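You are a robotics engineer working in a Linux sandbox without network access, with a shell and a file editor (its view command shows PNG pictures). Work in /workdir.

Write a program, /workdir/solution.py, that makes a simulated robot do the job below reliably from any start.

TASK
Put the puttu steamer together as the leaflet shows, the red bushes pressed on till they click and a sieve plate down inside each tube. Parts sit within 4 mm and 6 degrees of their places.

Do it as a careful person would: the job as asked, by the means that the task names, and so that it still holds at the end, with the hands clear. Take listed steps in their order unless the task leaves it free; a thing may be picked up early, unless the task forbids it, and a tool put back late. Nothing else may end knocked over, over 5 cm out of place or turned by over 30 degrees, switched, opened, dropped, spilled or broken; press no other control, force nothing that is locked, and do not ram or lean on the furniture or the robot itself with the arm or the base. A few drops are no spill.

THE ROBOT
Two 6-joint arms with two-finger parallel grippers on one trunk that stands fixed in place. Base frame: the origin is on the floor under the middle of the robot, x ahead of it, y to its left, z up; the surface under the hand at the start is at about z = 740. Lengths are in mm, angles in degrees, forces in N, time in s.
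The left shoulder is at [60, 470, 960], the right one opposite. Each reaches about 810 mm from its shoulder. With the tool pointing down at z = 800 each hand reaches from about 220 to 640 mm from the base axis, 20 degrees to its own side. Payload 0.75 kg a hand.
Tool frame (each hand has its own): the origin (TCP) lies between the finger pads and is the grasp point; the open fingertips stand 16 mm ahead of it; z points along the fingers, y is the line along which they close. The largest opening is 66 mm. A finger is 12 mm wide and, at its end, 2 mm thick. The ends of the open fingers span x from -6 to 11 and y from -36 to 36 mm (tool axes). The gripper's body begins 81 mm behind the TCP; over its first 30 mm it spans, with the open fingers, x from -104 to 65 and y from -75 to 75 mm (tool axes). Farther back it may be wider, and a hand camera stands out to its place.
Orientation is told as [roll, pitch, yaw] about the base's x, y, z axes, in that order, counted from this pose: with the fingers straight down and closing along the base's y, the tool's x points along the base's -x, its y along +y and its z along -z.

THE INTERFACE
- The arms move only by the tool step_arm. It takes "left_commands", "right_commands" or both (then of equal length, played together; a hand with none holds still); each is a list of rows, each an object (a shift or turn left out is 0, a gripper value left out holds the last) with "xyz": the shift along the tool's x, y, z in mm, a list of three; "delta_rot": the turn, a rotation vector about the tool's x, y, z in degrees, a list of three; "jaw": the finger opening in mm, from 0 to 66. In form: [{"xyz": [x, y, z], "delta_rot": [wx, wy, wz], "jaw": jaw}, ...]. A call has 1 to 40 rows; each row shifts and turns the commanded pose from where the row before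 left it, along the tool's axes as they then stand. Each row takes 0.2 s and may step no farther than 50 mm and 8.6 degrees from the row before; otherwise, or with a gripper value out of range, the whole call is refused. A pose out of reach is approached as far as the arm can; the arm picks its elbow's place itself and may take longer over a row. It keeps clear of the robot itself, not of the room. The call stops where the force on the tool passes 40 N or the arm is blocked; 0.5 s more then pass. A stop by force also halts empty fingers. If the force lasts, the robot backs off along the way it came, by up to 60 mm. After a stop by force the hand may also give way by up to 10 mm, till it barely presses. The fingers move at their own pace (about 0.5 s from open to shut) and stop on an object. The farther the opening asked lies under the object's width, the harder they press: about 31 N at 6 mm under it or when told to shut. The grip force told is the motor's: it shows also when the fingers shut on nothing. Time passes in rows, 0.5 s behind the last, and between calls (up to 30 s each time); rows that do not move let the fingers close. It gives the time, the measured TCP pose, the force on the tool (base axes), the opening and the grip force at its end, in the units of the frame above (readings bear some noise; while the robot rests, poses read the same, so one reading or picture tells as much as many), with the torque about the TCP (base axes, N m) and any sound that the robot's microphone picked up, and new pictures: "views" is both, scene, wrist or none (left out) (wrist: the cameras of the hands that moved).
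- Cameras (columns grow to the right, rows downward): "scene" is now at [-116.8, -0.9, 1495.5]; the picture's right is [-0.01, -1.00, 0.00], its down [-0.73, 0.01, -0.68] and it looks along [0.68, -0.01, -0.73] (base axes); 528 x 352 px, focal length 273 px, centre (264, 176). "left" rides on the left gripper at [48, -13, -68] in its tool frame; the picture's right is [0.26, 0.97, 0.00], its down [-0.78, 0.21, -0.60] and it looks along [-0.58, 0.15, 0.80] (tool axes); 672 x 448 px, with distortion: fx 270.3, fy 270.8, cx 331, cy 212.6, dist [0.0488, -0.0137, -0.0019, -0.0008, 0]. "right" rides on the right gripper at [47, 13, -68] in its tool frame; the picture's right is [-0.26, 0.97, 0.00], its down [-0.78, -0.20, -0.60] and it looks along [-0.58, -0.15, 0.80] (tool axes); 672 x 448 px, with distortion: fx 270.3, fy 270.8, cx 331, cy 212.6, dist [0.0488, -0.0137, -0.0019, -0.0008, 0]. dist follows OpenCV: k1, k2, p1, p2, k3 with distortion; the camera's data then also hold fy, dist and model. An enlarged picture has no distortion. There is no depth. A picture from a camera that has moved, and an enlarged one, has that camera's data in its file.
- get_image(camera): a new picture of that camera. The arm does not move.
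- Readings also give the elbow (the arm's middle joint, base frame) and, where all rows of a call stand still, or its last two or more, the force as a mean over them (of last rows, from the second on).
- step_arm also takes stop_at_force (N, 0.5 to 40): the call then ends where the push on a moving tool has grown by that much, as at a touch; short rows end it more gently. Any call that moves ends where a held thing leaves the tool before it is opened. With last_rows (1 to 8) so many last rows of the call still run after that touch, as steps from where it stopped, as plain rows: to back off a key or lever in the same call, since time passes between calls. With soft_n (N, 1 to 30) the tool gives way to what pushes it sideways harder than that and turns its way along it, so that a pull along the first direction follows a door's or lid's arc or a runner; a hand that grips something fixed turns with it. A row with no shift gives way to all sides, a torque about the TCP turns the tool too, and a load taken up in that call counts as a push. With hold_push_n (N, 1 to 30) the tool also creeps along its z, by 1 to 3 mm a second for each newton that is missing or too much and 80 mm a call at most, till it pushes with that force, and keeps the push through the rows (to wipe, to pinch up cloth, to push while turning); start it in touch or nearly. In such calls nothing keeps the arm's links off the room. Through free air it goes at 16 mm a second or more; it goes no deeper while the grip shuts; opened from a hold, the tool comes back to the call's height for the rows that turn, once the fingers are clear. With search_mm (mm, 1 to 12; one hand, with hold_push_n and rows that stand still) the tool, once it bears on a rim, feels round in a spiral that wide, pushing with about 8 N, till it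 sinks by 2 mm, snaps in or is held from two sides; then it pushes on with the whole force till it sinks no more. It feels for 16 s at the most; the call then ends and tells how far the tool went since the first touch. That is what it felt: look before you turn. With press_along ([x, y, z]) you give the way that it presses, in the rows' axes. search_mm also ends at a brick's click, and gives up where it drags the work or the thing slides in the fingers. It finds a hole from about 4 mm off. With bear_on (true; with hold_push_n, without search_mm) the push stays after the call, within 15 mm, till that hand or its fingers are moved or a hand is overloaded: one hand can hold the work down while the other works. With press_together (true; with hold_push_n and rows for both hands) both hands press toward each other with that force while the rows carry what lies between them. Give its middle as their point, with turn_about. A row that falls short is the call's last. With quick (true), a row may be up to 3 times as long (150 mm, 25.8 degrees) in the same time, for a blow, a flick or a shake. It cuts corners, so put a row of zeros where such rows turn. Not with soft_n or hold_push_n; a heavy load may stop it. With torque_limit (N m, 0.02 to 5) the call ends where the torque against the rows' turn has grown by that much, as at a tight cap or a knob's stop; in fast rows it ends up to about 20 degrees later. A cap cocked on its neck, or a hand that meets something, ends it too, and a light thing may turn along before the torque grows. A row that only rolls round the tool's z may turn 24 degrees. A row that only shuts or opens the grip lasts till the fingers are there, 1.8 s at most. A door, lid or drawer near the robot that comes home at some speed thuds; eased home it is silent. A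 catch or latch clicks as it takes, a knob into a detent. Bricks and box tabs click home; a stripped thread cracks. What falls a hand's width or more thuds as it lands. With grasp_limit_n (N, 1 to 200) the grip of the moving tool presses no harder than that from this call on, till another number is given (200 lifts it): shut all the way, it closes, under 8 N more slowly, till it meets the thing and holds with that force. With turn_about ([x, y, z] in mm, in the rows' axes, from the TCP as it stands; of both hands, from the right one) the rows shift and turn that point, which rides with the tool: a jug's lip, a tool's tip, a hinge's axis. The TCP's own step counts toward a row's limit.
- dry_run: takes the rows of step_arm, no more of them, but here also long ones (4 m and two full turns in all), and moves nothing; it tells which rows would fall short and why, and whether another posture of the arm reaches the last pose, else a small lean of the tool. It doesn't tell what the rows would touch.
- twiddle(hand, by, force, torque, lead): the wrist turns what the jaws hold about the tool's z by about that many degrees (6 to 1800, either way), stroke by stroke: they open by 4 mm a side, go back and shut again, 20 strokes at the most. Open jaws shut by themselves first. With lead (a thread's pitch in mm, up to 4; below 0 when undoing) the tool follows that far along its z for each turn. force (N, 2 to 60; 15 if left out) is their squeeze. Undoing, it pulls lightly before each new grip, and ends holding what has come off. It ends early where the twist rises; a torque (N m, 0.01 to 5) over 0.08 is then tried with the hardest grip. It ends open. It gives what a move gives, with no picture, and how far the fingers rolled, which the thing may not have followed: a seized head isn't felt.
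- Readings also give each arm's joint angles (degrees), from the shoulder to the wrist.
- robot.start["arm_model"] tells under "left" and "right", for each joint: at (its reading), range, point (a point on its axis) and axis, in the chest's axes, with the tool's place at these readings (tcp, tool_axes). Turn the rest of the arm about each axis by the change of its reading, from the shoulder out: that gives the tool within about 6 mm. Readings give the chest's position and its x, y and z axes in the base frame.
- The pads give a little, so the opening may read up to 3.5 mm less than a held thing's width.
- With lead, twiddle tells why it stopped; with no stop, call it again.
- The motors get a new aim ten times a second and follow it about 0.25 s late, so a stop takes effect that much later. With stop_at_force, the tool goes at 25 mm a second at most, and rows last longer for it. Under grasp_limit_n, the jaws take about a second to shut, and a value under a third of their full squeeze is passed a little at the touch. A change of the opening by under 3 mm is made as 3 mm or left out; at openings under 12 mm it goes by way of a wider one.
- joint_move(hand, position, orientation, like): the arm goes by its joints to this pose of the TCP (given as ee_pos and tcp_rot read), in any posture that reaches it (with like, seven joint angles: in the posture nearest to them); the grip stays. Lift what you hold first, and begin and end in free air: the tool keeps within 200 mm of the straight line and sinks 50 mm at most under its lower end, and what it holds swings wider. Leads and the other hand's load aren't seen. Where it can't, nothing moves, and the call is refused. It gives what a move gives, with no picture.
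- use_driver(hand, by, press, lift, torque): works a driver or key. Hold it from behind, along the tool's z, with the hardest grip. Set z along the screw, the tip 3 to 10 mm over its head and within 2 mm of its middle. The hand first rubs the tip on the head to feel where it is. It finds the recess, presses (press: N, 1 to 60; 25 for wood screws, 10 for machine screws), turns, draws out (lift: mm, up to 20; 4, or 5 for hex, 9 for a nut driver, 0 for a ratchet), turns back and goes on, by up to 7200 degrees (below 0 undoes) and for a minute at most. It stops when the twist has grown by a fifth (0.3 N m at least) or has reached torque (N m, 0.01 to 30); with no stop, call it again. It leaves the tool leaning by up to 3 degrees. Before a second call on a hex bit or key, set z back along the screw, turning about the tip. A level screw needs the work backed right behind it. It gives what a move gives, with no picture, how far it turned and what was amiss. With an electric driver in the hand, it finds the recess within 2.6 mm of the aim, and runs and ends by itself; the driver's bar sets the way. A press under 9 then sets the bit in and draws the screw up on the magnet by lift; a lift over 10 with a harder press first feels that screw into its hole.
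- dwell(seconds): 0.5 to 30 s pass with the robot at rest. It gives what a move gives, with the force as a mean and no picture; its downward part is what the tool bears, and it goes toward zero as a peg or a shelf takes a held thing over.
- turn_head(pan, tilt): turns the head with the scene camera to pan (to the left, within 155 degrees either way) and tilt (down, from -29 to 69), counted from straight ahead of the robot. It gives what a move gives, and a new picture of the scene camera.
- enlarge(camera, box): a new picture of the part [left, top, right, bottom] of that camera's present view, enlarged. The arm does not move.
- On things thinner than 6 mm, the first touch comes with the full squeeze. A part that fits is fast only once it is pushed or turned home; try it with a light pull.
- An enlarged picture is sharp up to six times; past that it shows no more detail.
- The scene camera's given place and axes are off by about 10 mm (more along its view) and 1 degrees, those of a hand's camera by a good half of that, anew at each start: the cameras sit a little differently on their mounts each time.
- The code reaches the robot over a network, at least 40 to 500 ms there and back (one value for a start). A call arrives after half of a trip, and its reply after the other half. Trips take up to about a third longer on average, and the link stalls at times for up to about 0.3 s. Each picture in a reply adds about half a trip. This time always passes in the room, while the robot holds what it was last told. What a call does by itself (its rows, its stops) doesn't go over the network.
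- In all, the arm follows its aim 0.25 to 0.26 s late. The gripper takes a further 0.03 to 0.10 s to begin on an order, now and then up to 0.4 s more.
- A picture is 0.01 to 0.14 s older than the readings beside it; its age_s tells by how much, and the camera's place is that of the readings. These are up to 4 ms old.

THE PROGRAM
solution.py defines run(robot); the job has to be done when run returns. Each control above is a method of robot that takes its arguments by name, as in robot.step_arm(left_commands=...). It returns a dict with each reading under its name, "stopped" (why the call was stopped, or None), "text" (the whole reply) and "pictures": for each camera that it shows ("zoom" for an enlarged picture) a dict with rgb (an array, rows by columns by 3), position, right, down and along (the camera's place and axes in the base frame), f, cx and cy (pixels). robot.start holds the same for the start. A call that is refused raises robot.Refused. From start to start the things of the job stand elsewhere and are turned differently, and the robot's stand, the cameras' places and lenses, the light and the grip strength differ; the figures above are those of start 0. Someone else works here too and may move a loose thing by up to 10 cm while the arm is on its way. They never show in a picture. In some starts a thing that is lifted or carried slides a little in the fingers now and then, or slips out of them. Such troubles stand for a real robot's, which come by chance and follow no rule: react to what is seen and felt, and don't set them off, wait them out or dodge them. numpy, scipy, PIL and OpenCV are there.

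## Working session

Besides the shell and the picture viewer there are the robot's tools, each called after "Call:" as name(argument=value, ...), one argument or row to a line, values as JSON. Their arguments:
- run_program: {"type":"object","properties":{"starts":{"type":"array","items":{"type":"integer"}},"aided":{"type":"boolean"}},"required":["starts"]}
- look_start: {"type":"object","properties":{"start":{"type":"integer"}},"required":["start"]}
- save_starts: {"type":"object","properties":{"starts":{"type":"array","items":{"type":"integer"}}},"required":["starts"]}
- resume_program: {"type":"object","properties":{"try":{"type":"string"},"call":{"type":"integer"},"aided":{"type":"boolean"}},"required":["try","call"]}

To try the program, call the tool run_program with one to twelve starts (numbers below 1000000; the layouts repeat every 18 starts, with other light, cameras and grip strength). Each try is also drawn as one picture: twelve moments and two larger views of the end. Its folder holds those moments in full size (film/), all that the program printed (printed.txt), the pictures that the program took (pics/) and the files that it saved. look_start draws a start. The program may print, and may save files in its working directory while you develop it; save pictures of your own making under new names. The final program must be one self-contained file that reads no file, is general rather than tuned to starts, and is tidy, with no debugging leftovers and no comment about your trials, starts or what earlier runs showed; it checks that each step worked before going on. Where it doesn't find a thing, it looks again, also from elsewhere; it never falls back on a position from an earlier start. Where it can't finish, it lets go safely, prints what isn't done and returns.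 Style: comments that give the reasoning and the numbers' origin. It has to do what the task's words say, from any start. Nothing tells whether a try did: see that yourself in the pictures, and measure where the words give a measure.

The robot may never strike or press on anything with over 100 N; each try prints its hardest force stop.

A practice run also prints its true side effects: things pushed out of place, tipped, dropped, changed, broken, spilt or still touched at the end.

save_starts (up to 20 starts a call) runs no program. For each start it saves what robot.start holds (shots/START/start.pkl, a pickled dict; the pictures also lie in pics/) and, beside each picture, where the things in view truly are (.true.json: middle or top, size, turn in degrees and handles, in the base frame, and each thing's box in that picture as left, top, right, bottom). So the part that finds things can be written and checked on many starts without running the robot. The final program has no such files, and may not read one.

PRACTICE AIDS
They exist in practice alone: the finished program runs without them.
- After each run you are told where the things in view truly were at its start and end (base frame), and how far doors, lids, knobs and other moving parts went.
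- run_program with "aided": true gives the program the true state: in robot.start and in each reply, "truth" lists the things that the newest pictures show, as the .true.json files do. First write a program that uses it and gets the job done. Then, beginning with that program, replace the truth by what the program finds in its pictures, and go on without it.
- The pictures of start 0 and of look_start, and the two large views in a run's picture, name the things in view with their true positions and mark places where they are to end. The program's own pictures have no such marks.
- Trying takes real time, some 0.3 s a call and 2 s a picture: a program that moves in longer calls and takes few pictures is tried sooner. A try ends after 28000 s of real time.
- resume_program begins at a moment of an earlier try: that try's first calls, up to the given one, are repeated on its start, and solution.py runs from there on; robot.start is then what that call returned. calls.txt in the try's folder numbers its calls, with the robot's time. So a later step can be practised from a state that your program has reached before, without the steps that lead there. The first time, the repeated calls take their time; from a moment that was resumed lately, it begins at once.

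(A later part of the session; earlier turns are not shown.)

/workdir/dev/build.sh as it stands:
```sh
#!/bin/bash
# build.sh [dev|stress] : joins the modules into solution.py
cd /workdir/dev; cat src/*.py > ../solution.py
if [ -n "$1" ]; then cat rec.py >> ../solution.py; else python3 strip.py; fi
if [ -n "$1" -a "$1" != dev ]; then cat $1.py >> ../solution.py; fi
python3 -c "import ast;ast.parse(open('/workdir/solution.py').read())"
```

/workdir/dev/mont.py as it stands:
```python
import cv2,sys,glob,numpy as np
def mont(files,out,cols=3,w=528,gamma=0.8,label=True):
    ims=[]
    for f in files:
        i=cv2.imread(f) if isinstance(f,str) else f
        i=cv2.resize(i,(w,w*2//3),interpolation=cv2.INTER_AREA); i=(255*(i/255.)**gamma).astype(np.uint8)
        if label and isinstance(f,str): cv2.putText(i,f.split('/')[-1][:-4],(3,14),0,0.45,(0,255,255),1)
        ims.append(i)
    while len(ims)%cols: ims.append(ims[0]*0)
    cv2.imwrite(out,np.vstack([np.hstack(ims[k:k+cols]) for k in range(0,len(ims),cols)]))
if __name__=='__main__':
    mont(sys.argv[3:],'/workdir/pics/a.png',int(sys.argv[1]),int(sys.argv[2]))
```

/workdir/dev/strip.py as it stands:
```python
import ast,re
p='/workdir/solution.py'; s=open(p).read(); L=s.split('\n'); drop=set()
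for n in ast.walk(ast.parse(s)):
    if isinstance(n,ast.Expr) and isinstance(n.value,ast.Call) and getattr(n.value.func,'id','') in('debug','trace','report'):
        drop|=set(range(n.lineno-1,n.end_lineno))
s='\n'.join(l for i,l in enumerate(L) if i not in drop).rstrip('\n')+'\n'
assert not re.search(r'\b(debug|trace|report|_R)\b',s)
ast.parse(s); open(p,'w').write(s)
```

View /workdir/runs/046_start4/film.png

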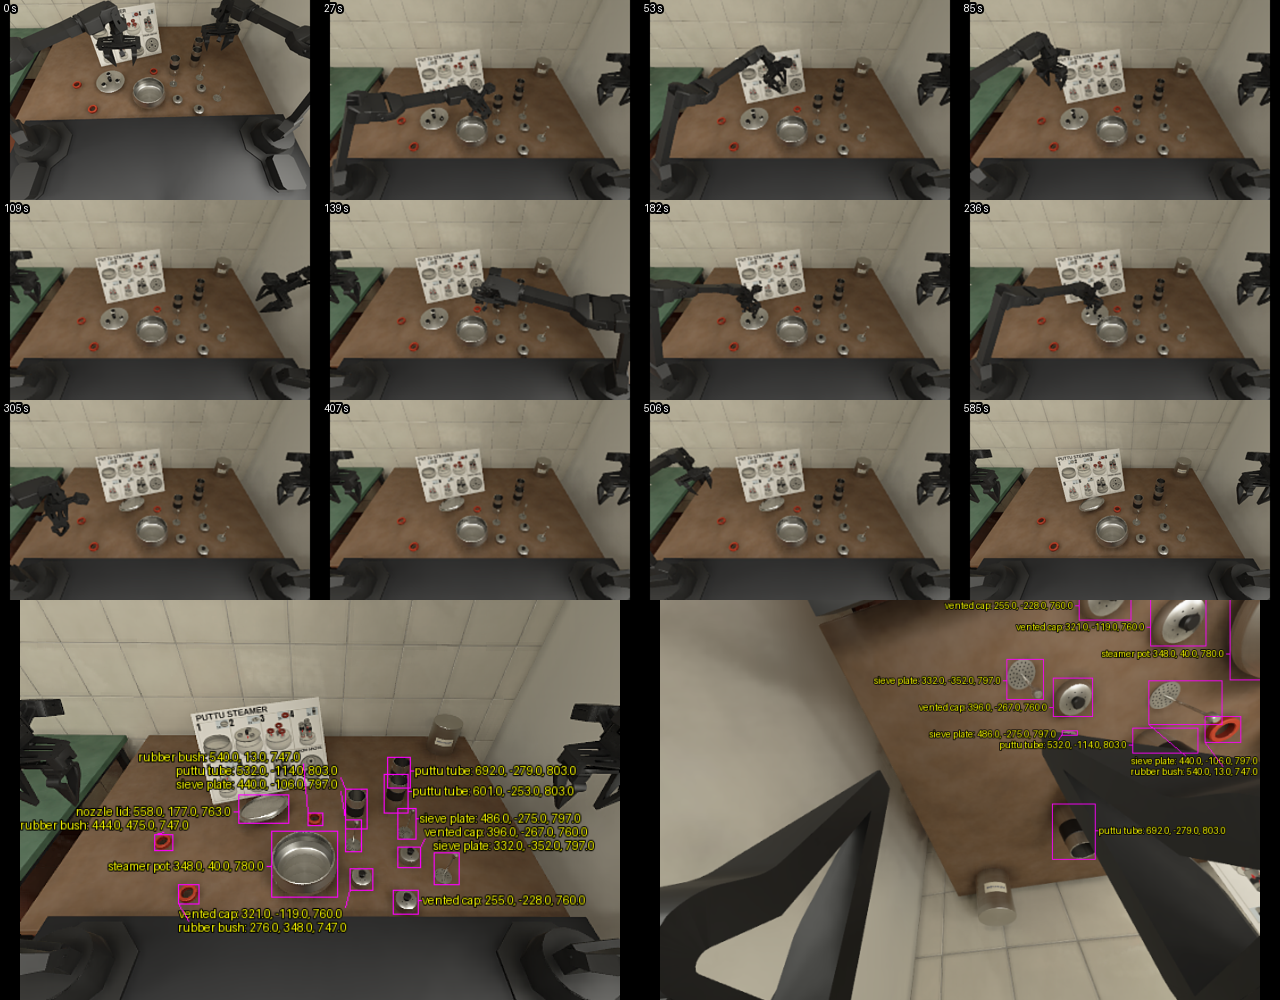

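```bash
cd /workdir && ls runs/046_start4/film runs/046_start4/pics | tail -50; head -5 runs/046_start4/debug.txt; cat dev/off.py | head -60
```

```text
347_zoom.json
347_zoom.png
350_zoom.json
350_zoom.png
354_left.json
354_left.png
359_left.json
359_left.png
363_left.json
363_left.png
367_left.json
367_left.png
371_left.json
371_left.png
377_right.json
377_right.png
381_right.json
381_right.png
385_right.json
385_right.png
390_left.json
390_left.png
394_left.json
394_left.png
399_left.json
399_left.png
403_left.json
403_left.png
408_right.json
408_right.png
412_right.json
412_right.png
417_right.json
417_right.png
422_left.json
422_left.png
426_left.json
426_left.png
430_left.json
430_left.png
434_left.json
434_left.png
440_right.json
440_right.png
444_right.json
444_right.png
448_right.json
448_right.png
451_scene.json
451_scene.png
[16] detect scene sieve 1.0 [ 446. -102.] False
[16] detect scene bush 0.99 [546.  18.] False
[16] detect scene bush 0.99 [450. 484.] False
[16] detect scene sieve 0.99 [ 492. -272.] False
[16] detect scene cap 0.99 [ 400. -262.] False
"""offline tools: load recorded fits, draw overlays"""
import glob,pickle,sys,os
exec(''.join(open(f).read() for f in sorted(glob.glob('/workdir/dev/src/*.py'))))
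def debug(*a): print(*a)
def trace(*a): pass
np.set_printoptions(precision=2,suppress=True,linewidth=200)
SH={s.name:s for s in(POT,LID,BUSH,TUBE,SIEVE,CAP,LEAFLET)}
TN={'steamer pot':'pot','nozzle lid':'lid','rubber bush':'bush','puttu tube':'tube','sieve plate':'sieve','vented cap':'cap','leaflet':'leaflet'}
def mkview(d):
    rgb=cv2.imdecode(np.frombuffer(d['png'],np.uint8),1); v=View({**d['meta'],'rgb':rgb},d['camera'],d['joints'],d['jaws']); v.rgb=rgb; v.n=d['n']; return v
def mkscene(d):
    s=Scene(np.eye(4),{h:np.eye(4) for h in SIDES})
    for p,l,name,live in d['frames'][len(s.frames):]:
        t=Thing(s,SH[name],l,np.zeros(6))
        if not live: s.things.remove(t)
    for f,(p,l,name,live) in zip(s.frames,d['frames']): f.parent=None if p is None else s.frames[p]; f.local=l
    s.covariance=d['cov'].copy(); return s
def rundir(r): return r if '/' in str(r) else glob.glob(f'/workdir/runs/*{r}')[-1]
def load(r,n,when='before'):
    d=pickle.load(open(f'{rundir(r)}/fit{n:03d}.pkl','rb')); return mkscene(d[when]),[mkview(v) for v in d['views']],d
def nfits(r): return len(glob.glob(rundir(r)+'/fit*.pkl'))
def overlay(s,v,k=1,fingers=False,crop=None):
    img=cv2.resize((255*(v.rgb[:,:,::-1]/255.)**0.75).astype(np.uint8),None,fx=k,fy=k,interpolation=cv2.INTER_CUBIC)
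    for _,f,e,_ in s.sights([v],fingers) if s else ():
        o,w=v.nearest_edges(e,2)
        for p,a,b in zip(e.pixel,o,w): cv2.circle(img,tuple(np.round(((p+0.5)*k-0.5)*16).astype(int).tolist()),12,(0,255,0) if b>.4 and abs(a)<1 else (255,0,255),-1,cv2.LINE_AA,4)
    return img if crop is None else img[int(crop[1]*k):int(crop[3]*k),int(crop[0]*k):int(crop[2]*k)]
def sheet(ims,cols=3,w=None,out='/workdir/pics/a.png'):
    w=w or ims[0].shape[1]; h=int(w*ims[0].shape[0]/ims[0].shape[1]); ims=[cv2.resize(i,(w,h),interpolation=cv2.INTER_AREA) for i in ims]
    while len(ims)%cols: ims.append(ims[0]*0)
    cv2.imwrite(out,np.vstack([np.hstack(ims[k:k+cols]) for k in range(0,len(ims),cols)]))
def truth0(r):
    T={}
    for e in pickle.load(open(rundir(r)+'/log.pkl','rb')):
        if e[0]=='truth':
            for t in e[2]: T.setdefault((TN.get(t['name']),tuple(t['centre'])),t)
    return T
def cs(c): return ' '.join(f"{getattr(getattr(f,'shape',0),'name','tip')}:{c[1]/c[0]:.2f}/{c[0]:.0f}" for f,c in c.items() if c[0])
def mkbody(r,n,when='after'):
    s,vs,d=load(r,n,when); b=object.__new__(Body); b.scene=s; b.joints=dict(vs[0].joints); b.jaws=dict(vs[0].jaws); b.arms={h:Arm(b,h) for h in SIDES}
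    for t in s.things:
        for a in b.arms.values():
            if t.parent is a.grip: a.held=t
    s.known_table=cv2.convexHull(np.float32([t.pose()[:2,3] for t in load(r,24)[0].things if t.shape is not LEAFLET and t.parent is None]))
    return b
```

```bash
cd /workdir && cp -r dev/src dev/src_047 && dev/build.sh && wc -l solution.py && awk 'length>100' solution.py | head; grep -n -i -E "debug|trace|truth|report\(|_R\b|open\(|trial|start [0-9]" solution.py; python3 - <<'E'
import ast,re
src=open('/workdir/solution.py').read()
t=ast.parse(src)
names=set()
for n in ast.walk(t):
    if isinstance(n,(ast.FunctionDef,ast.ClassDef)): names.add(n.name)
    if isinstance(n,ast.Name) and isinstance(n.ctx,ast.Store): names.add(n.id)
    if isinstance(n,ast.Attribute) and isinstance(n.ctx,ast.Store): names.add(n.attr)
for n in sorted(names):
    if len(re.findall(r'\b'+re.escape(n)+r'\b',src))<2: print('unused',n)
E
python3 -m pyflakes solution.py 2>&1 | head; diff dev/solution_040.py solution.py | wc -l; cp solution.py dev/solution_047.py; df -h /workdir | tail -1
```

```text
1962 solution.py
unused __dict__
unused __len__
python3.13: No module named pyflakes
80
/dev/vda        252G   27G   56G  33% /
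```

Call:
run_program(
  starts=[216,217,218,219,220,221],
  aided=false,
)

```text
start 216: the program ran to its end; ended at 1662 s after 1161 calls; force stops 0; side effects: none; picture: runs/047_start216/film.png
truly, at the start (base frame, mm): steamer pot middle [428.0, -15.0, 780.0], turned -97.0 degrees; nozzle lid middle [437.0, 246.0, 762.0], turned -6.0 degrees; puttu tube middle [633.0, -431.0, 803.0], turned -139.0 degrees; sieve plate middle [602.0, -107.0, 797.0], turned -65.0 degrees; vented cap middle [423.0, -475.0, 760.0], turned -76.0 degrees; puttu tube middle [489.0, -278.0, 803.0], turned 39.0 degrees; sieve plate middle [398.0, -309.0, 797.0], turned 66.0 degrees; vented cap middle [434.0, -184.0, 760.0], turned -171.0 degrees; puttu tube middle [308.0, -447.0, 803.0], turned -180.0 degrees; sieve plate middle [260.0, -289.0, 797.0], turned 99.0 degrees; vented cap middle [251.0, -45.0, 760.0], turned 167.0 degrees; rubber bush middle [230.0, 175.0, 747.0], turned -178.0 degrees; rubber bush middle [265.0, 52.0, 747.0], turned 95.0 degrees; rubber bush middle [267.0, 408.0, 747.0], turned 168.0 degrees
truly, at the end (base frame, mm): steamer pot middle [428.0, -15.0, 780.0], turned -97.0 degrees; nozzle lid middle [428.0, -15.0, 834.0], turned 23.0 degrees; puttu tube middle [475.0, -21.0, 886.0], turned -109.0 degrees; vented cap middle [400.0, -54.0, 960.0], turned -76.0 degrees; puttu tube middle [409.0, 29.0, 886.0], turned 84.0 degrees; vented cap middle [474.0, -21.0, 960.0], turned 144.0 degrees; puttu tube middle [400.0, -53.0, 886.0], turned 124.0 degrees; sieve plate middle [400.0, -52.0, 901.0], turned 5.0 degrees; vented cap middle [409.0, 28.0, 960.0], turned -120.0 degrees
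the steamer is put together

start 217: the program ran to its end; ended at 1623 s after 1363 calls; force stops 0; side effects: none; picture: runs/047_start217/film.png
truly, at the start (base frame, mm): steamer pot middle [416.0, 87.0, 780.0], turned 179.0 degrees; nozzle lid middle [498.0, 375.0, 762.0], turned -68.0 degrees; puttu tube middle [495.0, -125.0, 803.0], turned 176.0 degrees; sieve plate middle [628.0, -74.0, 797.0], turned -87.0 degrees; vented cap middle [264.0, -11.0, 760.0], turned -108.0 degrees; puttu tube middle [615.0, 13.0, 803.0], turned -100.0 degrees; sieve plate middle [431.0, -208.0, 797.0], turned -53.0 degrees; vented cap middle [279.0, -148.0, 760.0], turned -103.0 degrees; puttu tube middle [588.0, -250.0, 803.0], turned -6.0 degrees; sieve plate middle [509.0, -309.0, 797.0], turned -171.0 degrees; vented cap middle [232.0, -293.0, 760.0], turned -88.0 degrees; rubber bush middle [275.0, 173.0, 747.0], turned -57.0 degrees; rubber bush middle [323.0, 321.0, 747.0], turned -83.0 degrees; rubber bush middle [277.0, 433.0, 747.0], turned -81.0 degrees
truly, at the end (base frame, mm): steamer pot middle [416.0, 87.0, 780.0], turned 179.0 degrees; nozzle lid middle [416.0, 87.0, 834.0], turned -98.0 degrees; puttu tube middle [399.0, 130.0, 886.0], turned -140.0 degrees; sieve plate middle [388.0, 51.0, 901.0], turned -56.0 degrees; vented cap middle [462.0, 80.0, 960.0], turned -49.0 degrees; puttu tube middle [387.0, 50.0, 886.0], turned -55.0 degrees; vented cap middle [398.0, 130.0, 960.0], turned -58.0 degrees; puttu tube middle [463.0, 79.0, 886.0], turned 69.0 degrees; vented cap middle [387.0, 51.0, 960.0], turned -178.0 degrees
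the fingers met something over the tube
the steamer is put together

start 218: the program ran to its end; ended at 1583 s after 1532 calls; force stops 0; side effects: none; picture: runs/047_start218/film.png
truly, at the start (base frame, mm): steamer pot middle [512.0, 129.0, 780.0], turned -90.0 degrees; nozzle lid middle [537.0, 387.0, 762.0], turned -18.0 degrees; puttu tube middle [585.0, -189.0, 803.0], turned 55.0 degrees; sieve plate middle [360.0, 51.0, 797.0], turned 169.0 degrees; vented cap middle [343.0, -70.0, 760.0], turned -115.0 degrees; puttu tube middle [550.0, -86.0, 803.0], turned -90.0 degrees; sieve plate middle [503.0, -8.0, 797.0], turned 74.0 degrees; vented cap middle [460.0, -181.0, 760.0], turned 67.0 degrees; puttu tube middle [417.0, -329.0, 803.0], turned -14.0 degrees; sieve plate middle [560.0, -306.0, 797.0], turned 143.0 degrees; vented cap middle [336.0, -205.0, 760.0], turned -93.0 degrees; rubber bush middle [358.0, 192.0, 747.0], turned 85.0 degrees; rubber bush middle [307.0, 277.0, 747.0], turned 121.0 degrees; rubber bush middle [298.0, 409.0, 747.0], turned -99.0 degrees
truly, at the end (base frame, mm): steamer pot middle [512.0, 129.0, 780.0], turned -90.0 degrees; nozzle lid middle [512.0, 129.0, 834.0], turned -46.0 degrees; puttu tube middle [546.0, 161.0, 886.0], turned 115.0 degrees; vented cap middle [546.0, 161.0, 960.0], turned -100.0 degrees; puttu tube middle [523.0, 83.0, 886.0], turned -44.0 degrees; vented cap middle [523.0, 84.0, 960.0], turned 142.0 degrees; puttu tube middle [467.0, 141.0, 886.0], turned 46.0 degrees; vented cap middle [466.0, 140.0, 960.0], turned -63.0 degrees
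the lid is not where it was
the steamer is put together

start 219: the program ran to its end; ended at 2124 s after 1483 calls; force stops 0; side effects: none; picture: runs/047_start219/film.png
truly, at the start (base frame, mm): steamer pot middle [380.0, 67.0, 780.0], turned 101.0 degrees; nozzle lid middle [430.0, 333.0, 762.0], turned -21.0 degrees; puttu tube middle [617.0, -10.0, 803.0], turned -162.0 degrees; sieve plate middle [453.0, -354.0, 797.0], turned 4.0 degrees; vented cap middle [495.0, -149.0, 760.0], turned -166.0 degrees; puttu tube middle [387.0, -157.0, 803.0], turned -150.0 degrees; sieve plate middle [322.0, -258.0, 797.0], turned -27.0 degrees; vented cap middle [513.0, -263.0, 760.0], turned -19.0 degrees; puttu tube middle [717.0, -130.0, 803.0], turned 32.0 degrees; sieve plate middle [257.0, -379.0, 797.0], turned 4.0 degrees; vented cap middle [343.0, -403.0, 760.0], turned -23.0 degrees; rubber bush middle [272.0, 220.0, 747.0], turned 8.0 degrees; rubber bush middle [273.0, 294.0, 747.0], turned 105.0 degrees; rubber bush middle [236.0, 405.0, 747.0], turned 24.0 degrees; leaflet middle [700.0, 278.0, 873.0], turned -97.0 degrees
truly, at the end (base frame, mm): steamer pot middle [380.0, 67.0, 780.0], turned 101.0 degrees; nozzle lid middle [378.0, 68.0, 834.0], turned -52.0 degrees; puttu tube middle [385.0, 21.0, 886.0], turned -117.0 degrees; sieve plate middle [417.0, 97.0, 901.0], turned 61.0 degrees; vented cap middle [417.0, 97.0, 960.0], turned -91.0 degrees; puttu tube middle [416.0, 97.0, 886.0], turned -69.0 degrees; sieve plate middle [386.0, 22.0, 901.0], turned -84.0 degrees; vented cap middle [386.0, 21.0, 960.0], turned -34.0 degrees; puttu tube middle [335.0, 85.0, 886.0], turned 139.0 degrees; sieve plate middle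 [336.0, 86.0, 901.0], turned 171.0 degrees; vented cap middle [335.0, 85.0, 960.0], turned 143.0 degrees
the fingers met something over the tube
the tube stays 22 mm over its place
the tube stays 20 mm over its place
the tube stays 22 mm over its place
the tube stays 21 mm over its place
the tube stays 20 mm over its place
the tube stays 20 mm over its place
the steamer is put together

start 220: the program ran to its end; ended at 1720 s after 1159 calls; force stops 0; side effects: none; picture: runs/047_start220/film.png
truly, at the start (base frame, mm): steamer pot middle [348.0, 41.0, 780.0], turned -179.0 degrees; nozzle lid middle [466.0, 278.0, 762.0], turned -71.0 degrees; puttu tube middle [601.0, -253.0, 803.0], turned -70.0 degrees; sieve plate middle [440.0, -106.0, 797.0], turned -160.0 degrees; vented cap middle [321.0, -119.0, 760.0], turned -66.0 degrees; puttu tube middle [692.0, -279.0, 803.0], turned -76.0 degrees; sieve plate middle [332.0, -352.0, 797.0], turned 153.0 degrees; vented cap middle [396.0, -267.0, 760.0], turned 98.0 degrees; puttu tube middle [532.0, -114.0, 803.0], turned -160.0 degrees; sieve plate middle [486.0, -275.0, 797.0], turned 34.0 degrees; vented cap middle [255.0, -228.0, 760.0], turned 171.0 degrees; rubber bush middle [540.0, 13.0, 747.0], turned 80.0 degrees; rubber bush middle [276.0, 348.0, 747.0], turned 148.0 degrees; rubber bush middle [444.0, 475.0, 747.0], turned -127.0 degrees; leaflet middle [747.0, 184.0, 873.0], turned -73.0 degrees
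truly, at the end (base frame, mm): steamer pot middle [348.0, 41.0, 780.0], turned -179.0 degrees; nozzle lid middle [348.0, 40.0, 834.0], turned -98.0 degrees; puttu tube middle [330.0, 84.0, 886.0], turned -55.0 degrees; vented cap middle [394.0, 33.0, 960.0], turned -144.0 degrees; puttu tube middle [319.0, 4.0, 886.0], turned -75.0 degrees; sieve plate middle [320.0, 4.0, 901.0], turned 107.0 degrees; vented cap middle [330.0, 85.0, 960.0], turned -173.0 degrees; puttu tube middle [394.0, 34.0, 886.0], turned -130.0 degrees; sieve plate middle [330.0, 85.0, 901.0], turned 18.0 degrees; vented cap middle [319.0, 3.0, 960.0], turned 94.0 degrees; rubber bush middle [319.0, 3.0, 832.0], turned 4.0 degrees; rubber bush middle [394.0, 33.0, 832.0], turned -142.0 degrees
the steamer is put together

start 221: the program ran to its end; ended at 1997 s after 1397 calls; force stops 0; side effects: none; picture: runs/047_start221/film.png
truly, at the start (base frame, mm): steamer pot middle [496.0, 65.0, 780.0], turned -89.0 degrees; nozzle lid middle [560.0, 285.0, 762.0], turned -70.0 degrees; puttu tube middle [632.0, -206.0, 803.0], turned -38.0 degrees; sieve plate middle [477.0, -121.0, 797.0], turned -28.0 degrees; vented cap middle [357.0, -87.0, 760.0], turned 44.0 degrees; puttu tube middle [701.0, -76.0, 803.0], turned 141.0 degrees; sieve plate middle [568.0, -89.0, 797.0], turned 146.0 degrees; vented cap middle [446.0, -250.0, 760.0], turned -98.0 degrees; puttu tube middle [732.0, -334.0, 803.0], turned 103.0 degrees; sieve plate middle [536.0, -331.0, 797.0], turned -167.0 degrees; vented cap middle [494.0, -454.0, 760.0], turned -17.0 degrees; rubber bush middle [377.0, 244.0, 747.0], turned 22.0 degrees; rubber bush middle [366.0, 381.0, 747.0], turned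 -50.0 degrees; rubber bush middle [473.0, 446.0, 747.0], turned -141.0 degrees
truly, at the end (base frame, mm): steamer pot middle [496.0, 65.0, 780.0], turned -89.0 degrees; nozzle lid middle [496.0, 65.0, 834.0], turned -115.0 degrees; puttu tube middle [539.0, 46.0, 886.0], turned 37.0 degrees; vented cap middle [538.0, 46.0, 960.0], turned 28.0 degrees; puttu tube middle [457.0, 38.0, 886.0], turned 125.0 degrees; sieve plate middle [457.0, 38.0, 901.0], turned 128.0 degrees; vented cap middle [491.0, 112.0, 960.0], turned -37.0 degrees; puttu tube middle [491.0, 112.0, 886.0], turned 87.0 degrees; vented cap middle [457.0, 39.0, 960.0], turned -32.0 degrees
the left arm stopped: stopped in row 1 (left hand): the held thing left the tool; the commanded pose is now the measured one
the steamer is put together
```

```bash
cd /workdir && cat dev/chk2.py; python3 dev/chk2.py runs/047_start216:428:-15 runs/047_start217:416:87 runs/047_start218:512:129 runs/047_start219:380:67 runs/047_start220:348:41 runs/047_start221:496:65; ls runs/047_start219
```

```text
# per run: head close-ups of the steamer (bushes; sieves; end) -> one sheet. args: run:x:y ...
import sys,glob,json,cv2,numpy as np
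sys.path.insert(0,'/workdir/dev')
from mont import mont
out=[]
for a in sys.argv[1:]:
    d,x,y=a.split(':'); x=float(x); y=float(y)
    near=[]
    for p in sorted(glob.glob('/workdir/runs/'+d+'/pics/*_zoom.png'),key=lambda p:int(p.split('/')[-1].split('_')[0])):
        j=json.load(open(p[:-3]+'json'))
        def px(z):
            v=np.array([x,y,z])-j['position']; c=np.array([v@j['right'],v@j['down'],v@j['along']])
            return c[:2]/c[2]*j['f']+(j['cx'],j['cy'])
        im=cv2.imread(p); h,w=im.shape[:2]
        lo,hi=px(830),px(945)
        red=((im[...,2]>1.9*im[...,1].astype(float))&(im[...,2]>120)).mean()*(1638/j['f'])**2
        near.append((p,abs(hi[0]-w/2)<w*.22 and 0<hi[1]<h, abs(lo[0]-w/2)<w*.3 and .1*h<lo[1]<.9*h, red))
    b=max([n for n in near[14:] if n[2]],key=lambda n:n[3])[0]
    tops=[n[0] for n in near if n[1]]
    row=[b]+tops[-8:-1:1][:4]+[tops[-1]]
    for k,p in enumerate(row):
        i=cv2.imread(p); cv2.putText(i,d[-3:]+' '+p.split('/')[-1][:-9],(3,26),0,0.9,(0,255,255),2); out.append(i)
mont(out,'/workdir/pics/a.png',6,270,label=False)
calls.txt
film
film.png
pics
printed.txt
solution.pyTraceback (most recent call last):
  File "/workdir/dev/chk2.py", line 18, in <module>
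    b=max([n for n in near[14:] if n[2]],key=lambda n:n[3])[0]
      ~~~^^^^^^^^^^^^^^^^^^^^^^^^^^^^^^^^^^^^^^^^^^^^^^^^^^
ValueError: max() iterable argument is empty
```

```bash
cd /workdir && python3 dev/chk2.py 047_start216:428:-15 047_start217:416:87 047_start218:512:129 047_start219:380:67 047_start220:348:41 047_start221:496:65
```

```text
(no output)
```

View /workdir/pics/a.png

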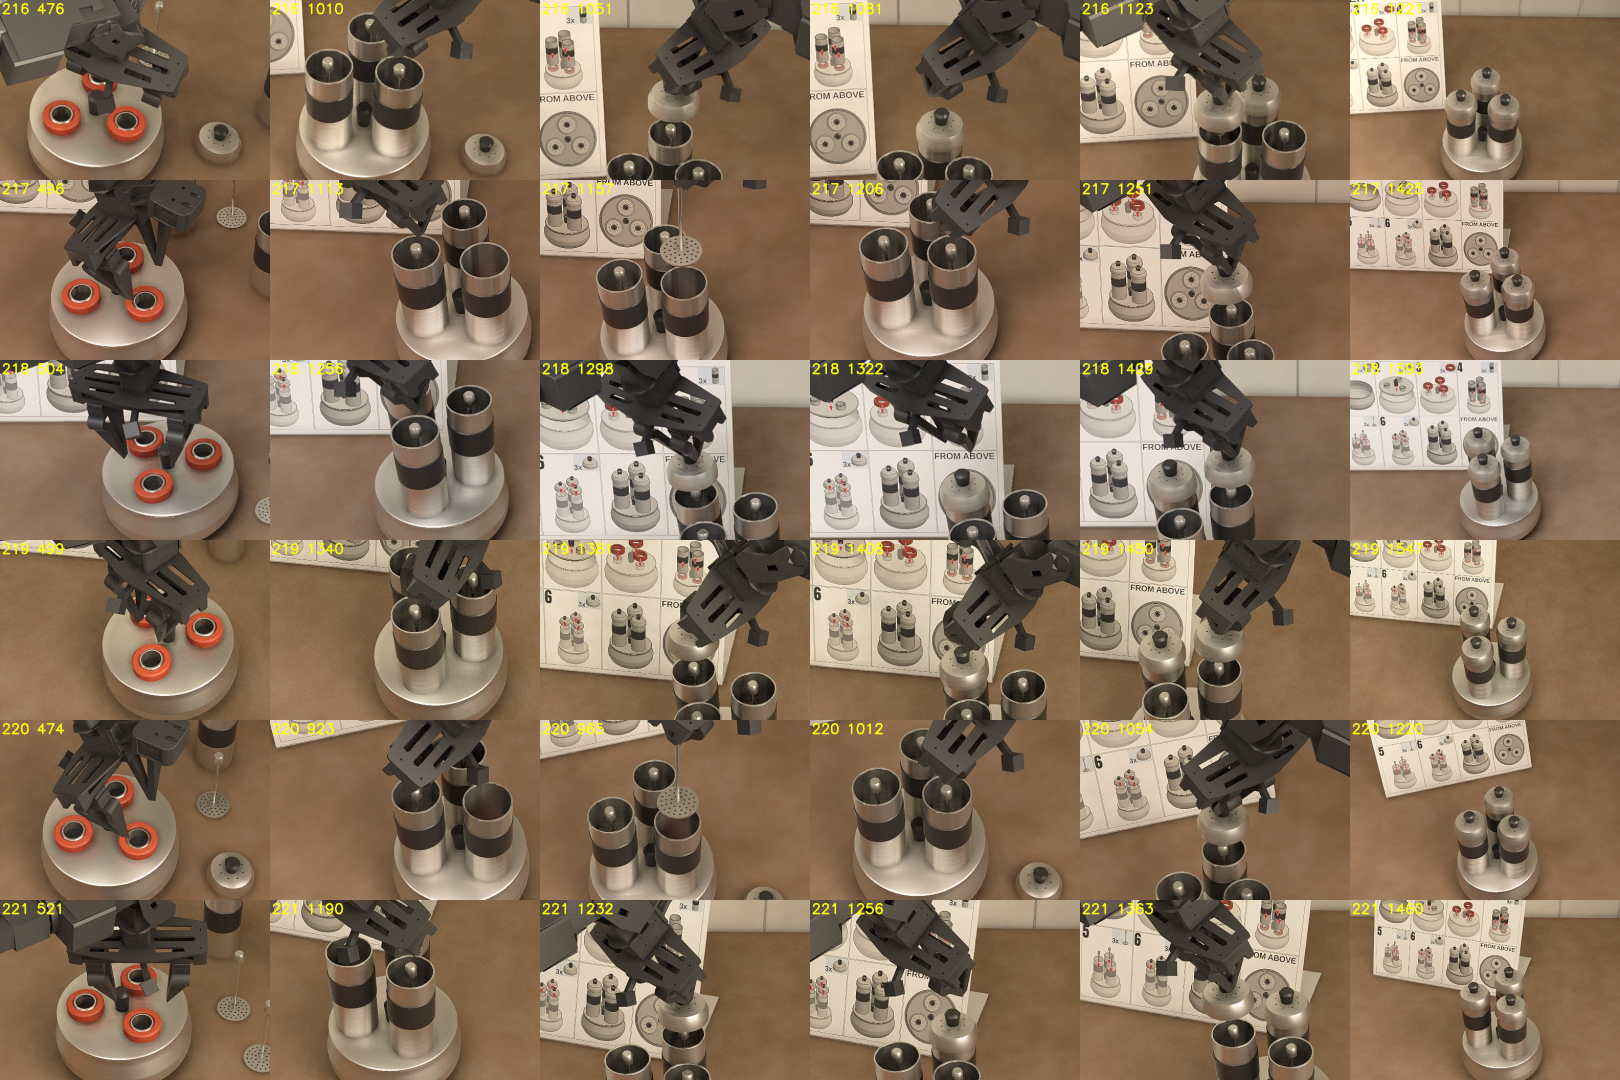

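```bash
cd /workdir && head -5 runs/047_start219/calls.txt | cut -c1-300; grep -n -i -E "snap|click|thud|stopp" runs/047_start219/calls.txt | cut -c1-200 | head -20; ls runs/047_start219/pics/*.png | sed 's/.*\///' | sort -n | tr '\n' ' ' | cut -c1-4000; for s in 216 217 218 219 220 221; do grep -c -i -E "snap|click" runs/047_start$s/calls.txt; done
```

```text
1 1.4 s turn_head
2 2.7 s joint_move
3 7.7 s step_arm
4 8.8 s joint_move
5 12.1 s step_arm
000_left.png 000_right.png 000_scene.png 001_scene.png 009_scene.png 011_zoom.png 012_zoom.png 013_zoom.png 014_zoom.png 016_zoom.png 017_zoom.png 018_zoom.png 019_zoom.png 023_left.png 028_left.png 033_left.png 038_left.png 043_left.png 048_left.png 053_left.png 058_left.png 063_left.png 068_left.png 075_right.png 080_right.png 085_right.png 090_right.png 095_right.png 100_right.png 104_right.png 109_right.png 114_right.png 119_right.png 125_left.png 126_zoom.png 141_left.png 160_left.png 161_zoom.png 166_left.png 167_zoom.png 193_left.png 194_zoom.png 202_left.png 203_zoom.png 216_left.png 231_left.png 232_zoom.png 237_left.png 238_zoom.png 266_left.png 267_zoom.png 271_left.png 272_zoom.png 298_left.png 299_zoom.png 306_left.png 307_zoom.png 321_left.png 335_left.png 336_zoom.png 340_left.png 341_zoom.png 367_left.png 368_zoom.png 373_left.png 374_zoom.png 397_left.png 398_zoom.png 404_left.png 405_zoom.png 419_left.png 433_left.png 434_zoom.png 439_left.png 440_zoom.png 465_left.png 466_zoom.png 471_left.png 472_zoom.png 498_left.png 499_zoom.png 505_right.png 506_zoom.png 518_right.png 539_right.png 540_zoom.png 544_right.png 545_zoom.png 578_right.png 579_zoom.png 585_right.png 586_zoom.png 599_right.png 619_right.png 620_zoom.png 625_right.png 626_zoom.png 657_right.png 658_zoom.png 664_right.png 665_zoom.png 678_right.png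 694_right.png 695_zoom.png 709_right.png 728_right.png 729_zoom.png 734_right.png 735_zoom.png 764_right.png 765_zoom.png 793_right.png 794_zoom.png 824_right.png 825_zoom.png 851_right.png 852_zoom.png 882_right.png 883_zoom.png 908_right.png 909_zoom.png 933_right.png 934_zoom.png 939_left.png 940_zoom.png 953_left.png 974_left.png 975_zoom.png 979_left.png 980_zoom.png 1010_left.png 1011_zoom.png 1017_right.png 1018_zoom.png 1031_right.png 1046_right.png 1047_zoom.png 1051_right.png 1052_zoom.png 1074_right.png 1075_zoom.png 1082_left.png 1083_zoom.png 1096_left.png 1111_left.png 1112_zoom.png 1116_left.png 1117_zoom.png 1162_left.png 1163_zoom.png 1169_right.png 1170_zoom.png 1183_right.png 1199_right.png 1200_zoom.png 1204_right.png 1205_zoom.png 1251_right.png 1252_zoom.png 1258_right.png 1259_zoom.png 1273_right.png 1288_right.png 1289_zoom.png 1293_right.png 1294_zoom.png 1339_right.png 1340_zoom.png 1346_right.png 1347_zoom.png 1360_right.png 1375_right.png 1376_zoom.png 1380_right.png 1381_zoom.png 1407_right.png 1408_zoom.png 1414_right.png 1415_zoom.png 1429_right.png 1444_right.png 1445_zoom.png 1449_right.png 1450_zoom.png 1474_right.png 1475_zoom.png 1482_right.png 1483_zoom.png 1496_right.png 1511_right.png 1512_zoom.png 1516_right.png 1517_zoom.png 1541_right.png 1542_zoom.png 1547_zoom.png 
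0
0
0
0
0
0
```

```bash
cd /workdir/runs/047_start219/pics && python3 /workdir/dev/mont.py 4 440 665_zoom.png 678_right.png 695_zoom.png 709_right.png 728_right.png 729_zoom.png 734_right.png 735_zoom.png 764_right.png 765_zoom.png 882_right.png 883_zoom.png 908_right.png 934_zoom.png 979_left.png 980_zoom.png
```

```text
(no output)
```

View /workdir/pics/a.png

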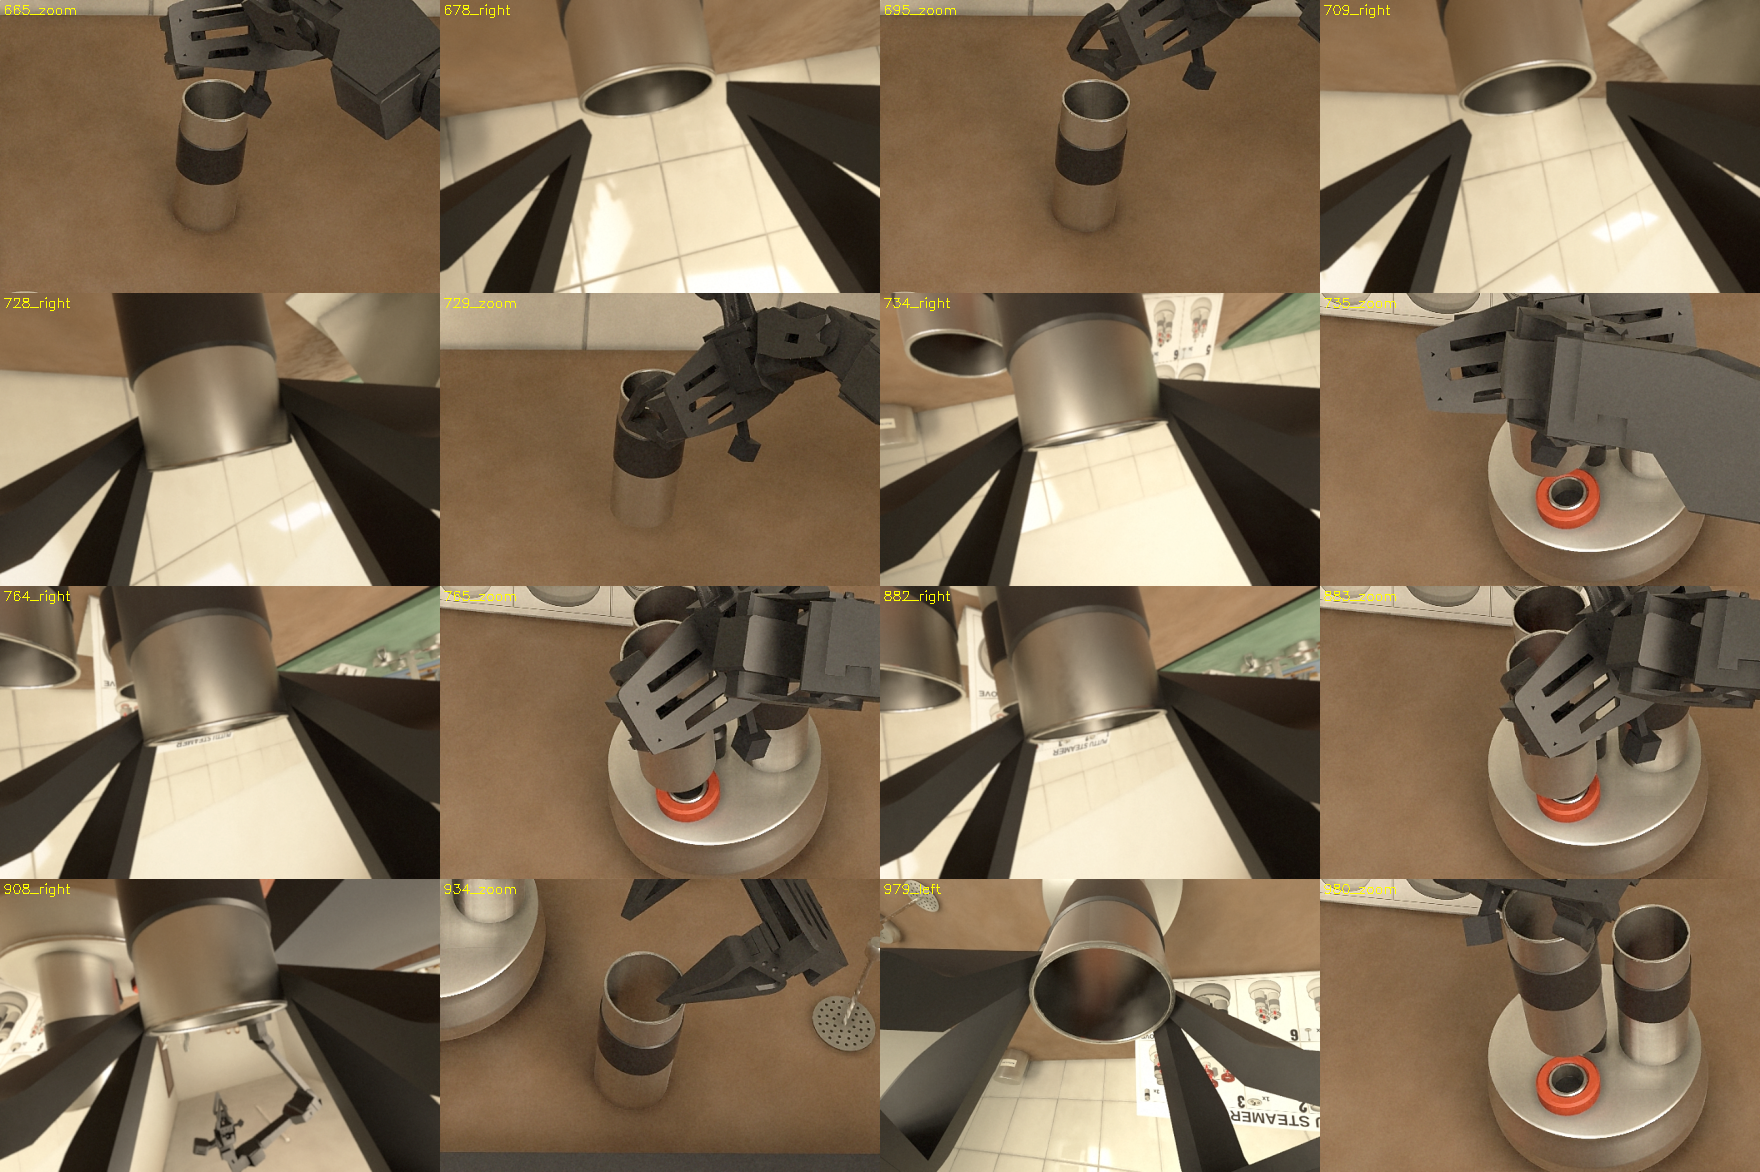

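```bash
cd /workdir && dev/build.sh dev && cat dev/rec.py | head -120
```

```text
# ---- dev recorder
import pickle as _pk, time as _time
np.set_printoptions(precision=2,suppress=True,linewidth=200)
_LOG=[]; _R=None
class _Proxy:
    def __init__(s,r): s.r=r; s.start=r.start; s.Refused=r.Refused; s.t0=_time.process_time(); s.limit=1300; s.n=0; s.truth=[]; s.t=0; s.tag=''; s.f=open('replies.txt','w')
    def __getattr__(s,name):
        def f(**k):
            if _time.process_time()-s.t0>s.limit: raise RuntimeError('dev cpu limit')
            s.n+=1; r=getattr(s.r,name)(**k); s.t=r.get('time_s',s.t)
            if r.get('truth'): s.truth=r['truth']; _LOG.append(('truth',s.n,r['truth']))
            import re
            for l in r['text'].split('\n'):
                if name not in('enlarge','get_image') and l and not re.match(r"(time_s|left_|right_|chest|head pan|left joints|right joints)",l): debug('>>',l[:300])
            if 'left_ee_pos' in r: s.last=r; s.f.write(f"{s.n} {name} t={s.t} "+' '.join(f"{h[0]}:{r[h+'_ee_pos']} F{r[h+'_wrist_force']} w{r[h+'_gripper_width']} g{r[h+'_grip_force']}" for h in SIDES)+'\n'); s.f.flush()
            return r
        return f
_init=View.__init__
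def _vinit(s,picture,*a):
    _init(s,picture,*a); s.n=_R.n if _R else 0
    s.png=cv2.imencode('.png',picture['rgb'],[cv2.IMWRITE_PNG_COMPRESSION,1])[1].tobytes(); s.meta={k:v for k,v in picture.items() if k!='rgb'}
View.__init__=_vinit
def _dump_view(v): return dict(png=v.png,meta=v.meta,camera=v.camera,joints=v.joints,jaws=v.jaws,n=v.n)
def _dump_scene(s):
    ix={id(f):i for i,f in enumerate(s.frames)}
    return dict(frames=[(ix.get(id(f.parent)),f.local,f.shape.name if isinstance(f,Thing) else None,f in s.things) for f in s.frames],cov=s.covariance.astype(np.float64).copy())
_NF=[0]; _IN=[0]
def _wrap(fn):
    def f(s,views,*a,**k):
        before=_dump_scene(s); _IN[0]+=1; out=fn(s,views,*a,**k); _IN[0]-=1
        if _R and not _IN[0]:
            _NF[0]+=1; _pk.dump(dict(before=before,after=_dump_scene(s),views=[_dump_view(v) for v in views],n=_R.n,truth=_R.truth),open(f'fit{_NF[0]:03d}.pkl','wb'))
        return out
    return f
Scene.fit=_wrap(Scene.fit); Scene.fit_doubting=_wrap(Scene.fit_doubting)
_TN={'steamer pot':'pot','nozzle lid':'lid','rubber bush':'bush','puttu tube':'tube','sieve plate':'sieve','vented cap':'cap','leaflet':'leaflet'}
_DF=open('debug.txt','w'); _TF=open('track.txt','w')
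def debug(*a): print(f'[{_R.n}]',*a,file=_DF,flush=True)
def trace(kind,*a):
    if kind=='track':
        arm,tool,point,before,wanted,posture=a; due=carry(tool,point); e=carry(arm.tool(),point)-due; ac=unit(np.cross(Z,due-SHOULDERS[arm.side])); rad=np.cross(ac,Z); e=np.array([e@rad,e@ac,e[2]])
        _LOG.append(('track',_R.n,arm.side,tool,point,e,before,wanted,read_joints(arm.side,arm.aim),arm.body.joints[arm.side],arm.droop,_R.tag))
        print(f"[{_R.n}]    z={due[2]:.1f} e",np.round(e,1),'droop',arm.droop,'F',_R.last[arm.side+'_wrist_force'][2],'w',arm.body.jaws[arm.side],file=_TF,flush=True)
    if kind=='inspect':
        body,part,counts=a; pot=body.scene.of(POT)[0]
        def rel(t):
            e,x=_err(body,t); g=_err(body,pot)[0]
            if g is not None: _G[0]=g
            return '' if e is None else f"err{np.round(e-_G[0],1)} true tilt {x.get('tilt')} foot {x.get('foot_top_z')}"
        debug(f'fit{_NF[0]}',part.shape.name,rel(part),f"lean {lean_of(part.pose(body.joints)):.1f} z {part.pose(body.joints)[2,3]:.1f}",'|',' '.join(f"{'*'*(f is part)}{f.shape.name}:{c[1]/c[0]:.2f}/{c[0]:.0f}" for f,c in counts.items() if c[0] and (f is part or c[1]/c[0]<0.5)))
_G=[0]
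_cmd0=Arm.command
def _cmd(arm,postures):
    P=np.array([arm.body.joints[arm.side],*postures]); st=np.abs(np.diff(P,axis=0)).max(); mp=P[:,4].min()
    if st>22 or mp<12: debug('WRIST step',round(st),'min pitch',round(mp))
    try: _cmd0(arm,postures)
    finally:
        if arm.body.postures[arm.side][5]<0: debug('FLIPPED',arm.body.postures[arm.side])
Arm.command=_cmd
def _err(body,t):
    P=t.pose(body.joints); c=carry(P,size_of(t.shape)[1]/2*Z); T=[x for x in _R.truth if _TN.get(x['name'])==t.shape.name]
    if not T: return None,None
    x=min(T,key=lambda x:np.linalg.norm(c-x['centre'])); return c-x['centre'],x
def report(body):
    for a in body.arms.values(): a.park()
    _R.get_image(camera='scene')
    debug('missing',[s.name for s in body.scene.missing()],'errs',' '.join(f"{t.shape.name}{np.round(_err(body,t)[0],1)}" for t in body.scene.things if t.shape is not LEAFLET and _err(body,t)[0] is not None))
    for h in SIDES: debug(h,'tool',body.scene.tools[h].local[:3,3]-LINKS[5],'cam',body.scene.cameras[h].local[:3,3])
_run=run
def run(robot):
    global _R
    _R=_Proxy(robot); t=_time.process_time()
    try: _run(_R)
    except Exception as e:
        import traceback; debug(traceback.format_exc()); print('EXC',repr(e))
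    finally: _pk.dump(_LOG,open('log.pkl','wb')); print("cpu",round(_time.process_time()-t),"calls",_R.n,"MB",__import__("resource").getrusage(0).ru_maxrss//1024)
_MODE=[0]
def wrench(arm,tool,point,r):
    s=arm.side; _LOG.append(('wrench',_R.n,s,None if arm.aim is None else read_joints(s,arm.aim),arm.body.joints[s],r[s+'_wrist_force'],r[s+'_torque']))
    debug('press e',np.round(carry(arm.tool(),point)-carry(tool,point),1),'rot',np.round(turn_vector(arm.tool()[:3,:3]@tool[:3,:3].T),1),'F',r[s+'_wrist_force'],'T',r[s+'_torque'],'w',arm.body.jaws[s],[k for k in r if not k.startswith(('left','right','chest','head','time'))] if _MODE[0]==2 else '')


try:
    import ctypes as _ct, glob as _gl, os as _os
    cv2.setNumThreads(1)
        _lib=_ct.CDLL(_l)
        for _n in ('scipy_openblas_set_num_threads64_','scipy_openblas_set_num_threads','openblas_set_num_threads'):
            if hasattr(_lib,_n): getattr(_lib,_n)(1)
except Exception as e: print('threads',e)
```

Call:
run_program(
  starts=[219,217],
  aided=true,
)

```text
start 219: the program ran to its end; ended at 1803 s after 1246 calls; force stops 0; side effects: none; picture: runs/048_start219/film.png
truly, at the start (base frame, mm): steamer pot middle [380.0, 67.0, 780.0], turned 101.0 degrees; nozzle lid middle [430.0, 333.0, 762.0], turned -21.0 degrees; puttu tube middle [617.0, -10.0, 803.0], turned -162.0 degrees; sieve plate middle [453.0, -354.0, 797.0], turned 4.0 degrees; vented cap middle [495.0, -149.0, 760.0], turned -166.0 degrees; puttu tube middle [387.0, -157.0, 803.0], turned -150.0 degrees; sieve plate middle [322.0, -258.0, 797.0], turned -27.0 degrees; vented cap middle [513.0, -263.0, 760.0], turned -19.0 degrees; puttu tube middle [717.0, -130.0, 803.0], turned 32.0 degrees;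 sieve plate middle [257.0, -379.0, 797.0], turned 4.0 degrees; vented cap middle [343.0, -403.0, 760.0], turned -23.0 degrees; rubber bush middle [272.0, 220.0, 747.0], turned 8.0 degrees; rubber bush middle [273.0, 294.0, 747.0], turned 105.0 degrees; rubber bush middle [236.0, 405.0, 747.0], turned 24.0 degrees; leaflet middle [700.0, 278.0, 873.0], turned -97.0 degrees
truly, at the end (base frame, mm): steamer pot middle [380.0, 67.0, 780.0], turned 101.0 degrees; nozzle lid middle [379.0, 68.0, 834.0], turned -51.0 degrees; puttu tube middle [386.0, 22.0, 886.0], turned -116.0 degrees; sieve plate middle [416.0, 97.0, 901.0], turned 63.0 degrees; vented cap middle [416.0, 98.0, 960.0], turned -90.0 degrees; puttu tube middle [416.0, 97.0, 886.0], turned -75.0 degrees; sieve plate middle [387.0, 23.0, 901.0], turned -85.0 degrees; vented cap middle [386.0, 22.0, 960.0], turned 71.0 degrees; puttu tube middle [335.0, 85.0, 886.0], turned 32.0 degrees; sieve plate middle [335.0, 86.0, 901.0], turned 163.0 degrees; vented cap middle [335.0, 85.0, 960.0], turned 113.0 degrees
the steamer is put together
cpu 103 calls 1246 MB 281

start 217: the program ran to its end; ended at 1683 s after 1387 calls; force stops 0; side effects: none; picture: runs/048_start217/film.png
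truly, at the start (base frame, mm): steamer pot middle [416.0, 87.0, 780.0], turned 179.0 degrees; nozzle lid middle [498.0, 375.0, 762.0], turned -68.0 degrees; puttu tube middle [495.0, -125.0, 803.0], turned 176.0 degrees; sieve plate middle [628.0, -74.0, 797.0], turned -87.0 degrees; vented cap middle [264.0, -11.0, 760.0], turned -108.0 degrees; puttu tube middle [615.0, 13.0, 803.0], turned -100.0 degrees; sieve plate middle [431.0, -208.0, 797.0], turned -53.0 degrees; vented cap middle [279.0, -148.0, 760.0], turned -103.0 degrees; puttu tube middle [588.0, -250.0, 803.0], turned -6.0 degrees; sieve plate middle [509.0, -309.0, 797.0], turned -171.0 degrees; vented cap middle [232.0, -293.0, 760.0], turned -88.0 degrees; rubber bush middle [275.0, 173.0, 747.0], turned -57.0 degrees; rubber bush middle [323.0, 321.0, 747.0], turned -83.0 degrees; rubber bush middle [277.0, 433.0, 747.0], turned -81.0 degrees
truly, at the end (base frame, mm): steamer pot middle [416.0, 87.0, 780.0], turned 179.0 degrees; nozzle lid middle [417.0, 87.0, 834.0], turned -99.0 degrees; puttu tube middle [400.0, 132.0, 886.0], turned -124.0 degrees; sieve plate middle [388.0, 51.0, 901.0], turned -57.0 degrees; vented cap middle [464.0, 80.0, 960.0], turned -49.0 degrees; puttu tube middle [387.0, 50.0, 886.0], turned -39.0 degrees; vented cap middle [399.0, 131.0, 960.0], turned -58.0 degrees; puttu tube middle [464.0, 81.0, 886.0], turned 69.0 degrees; vented cap middle [388.0, 51.0, 960.0], turned -178.0 degrees
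the bush is not where it was
the tube stays 14 mm over its place
the steamer is put together
cpu 160 calls 1387 MB 278
```

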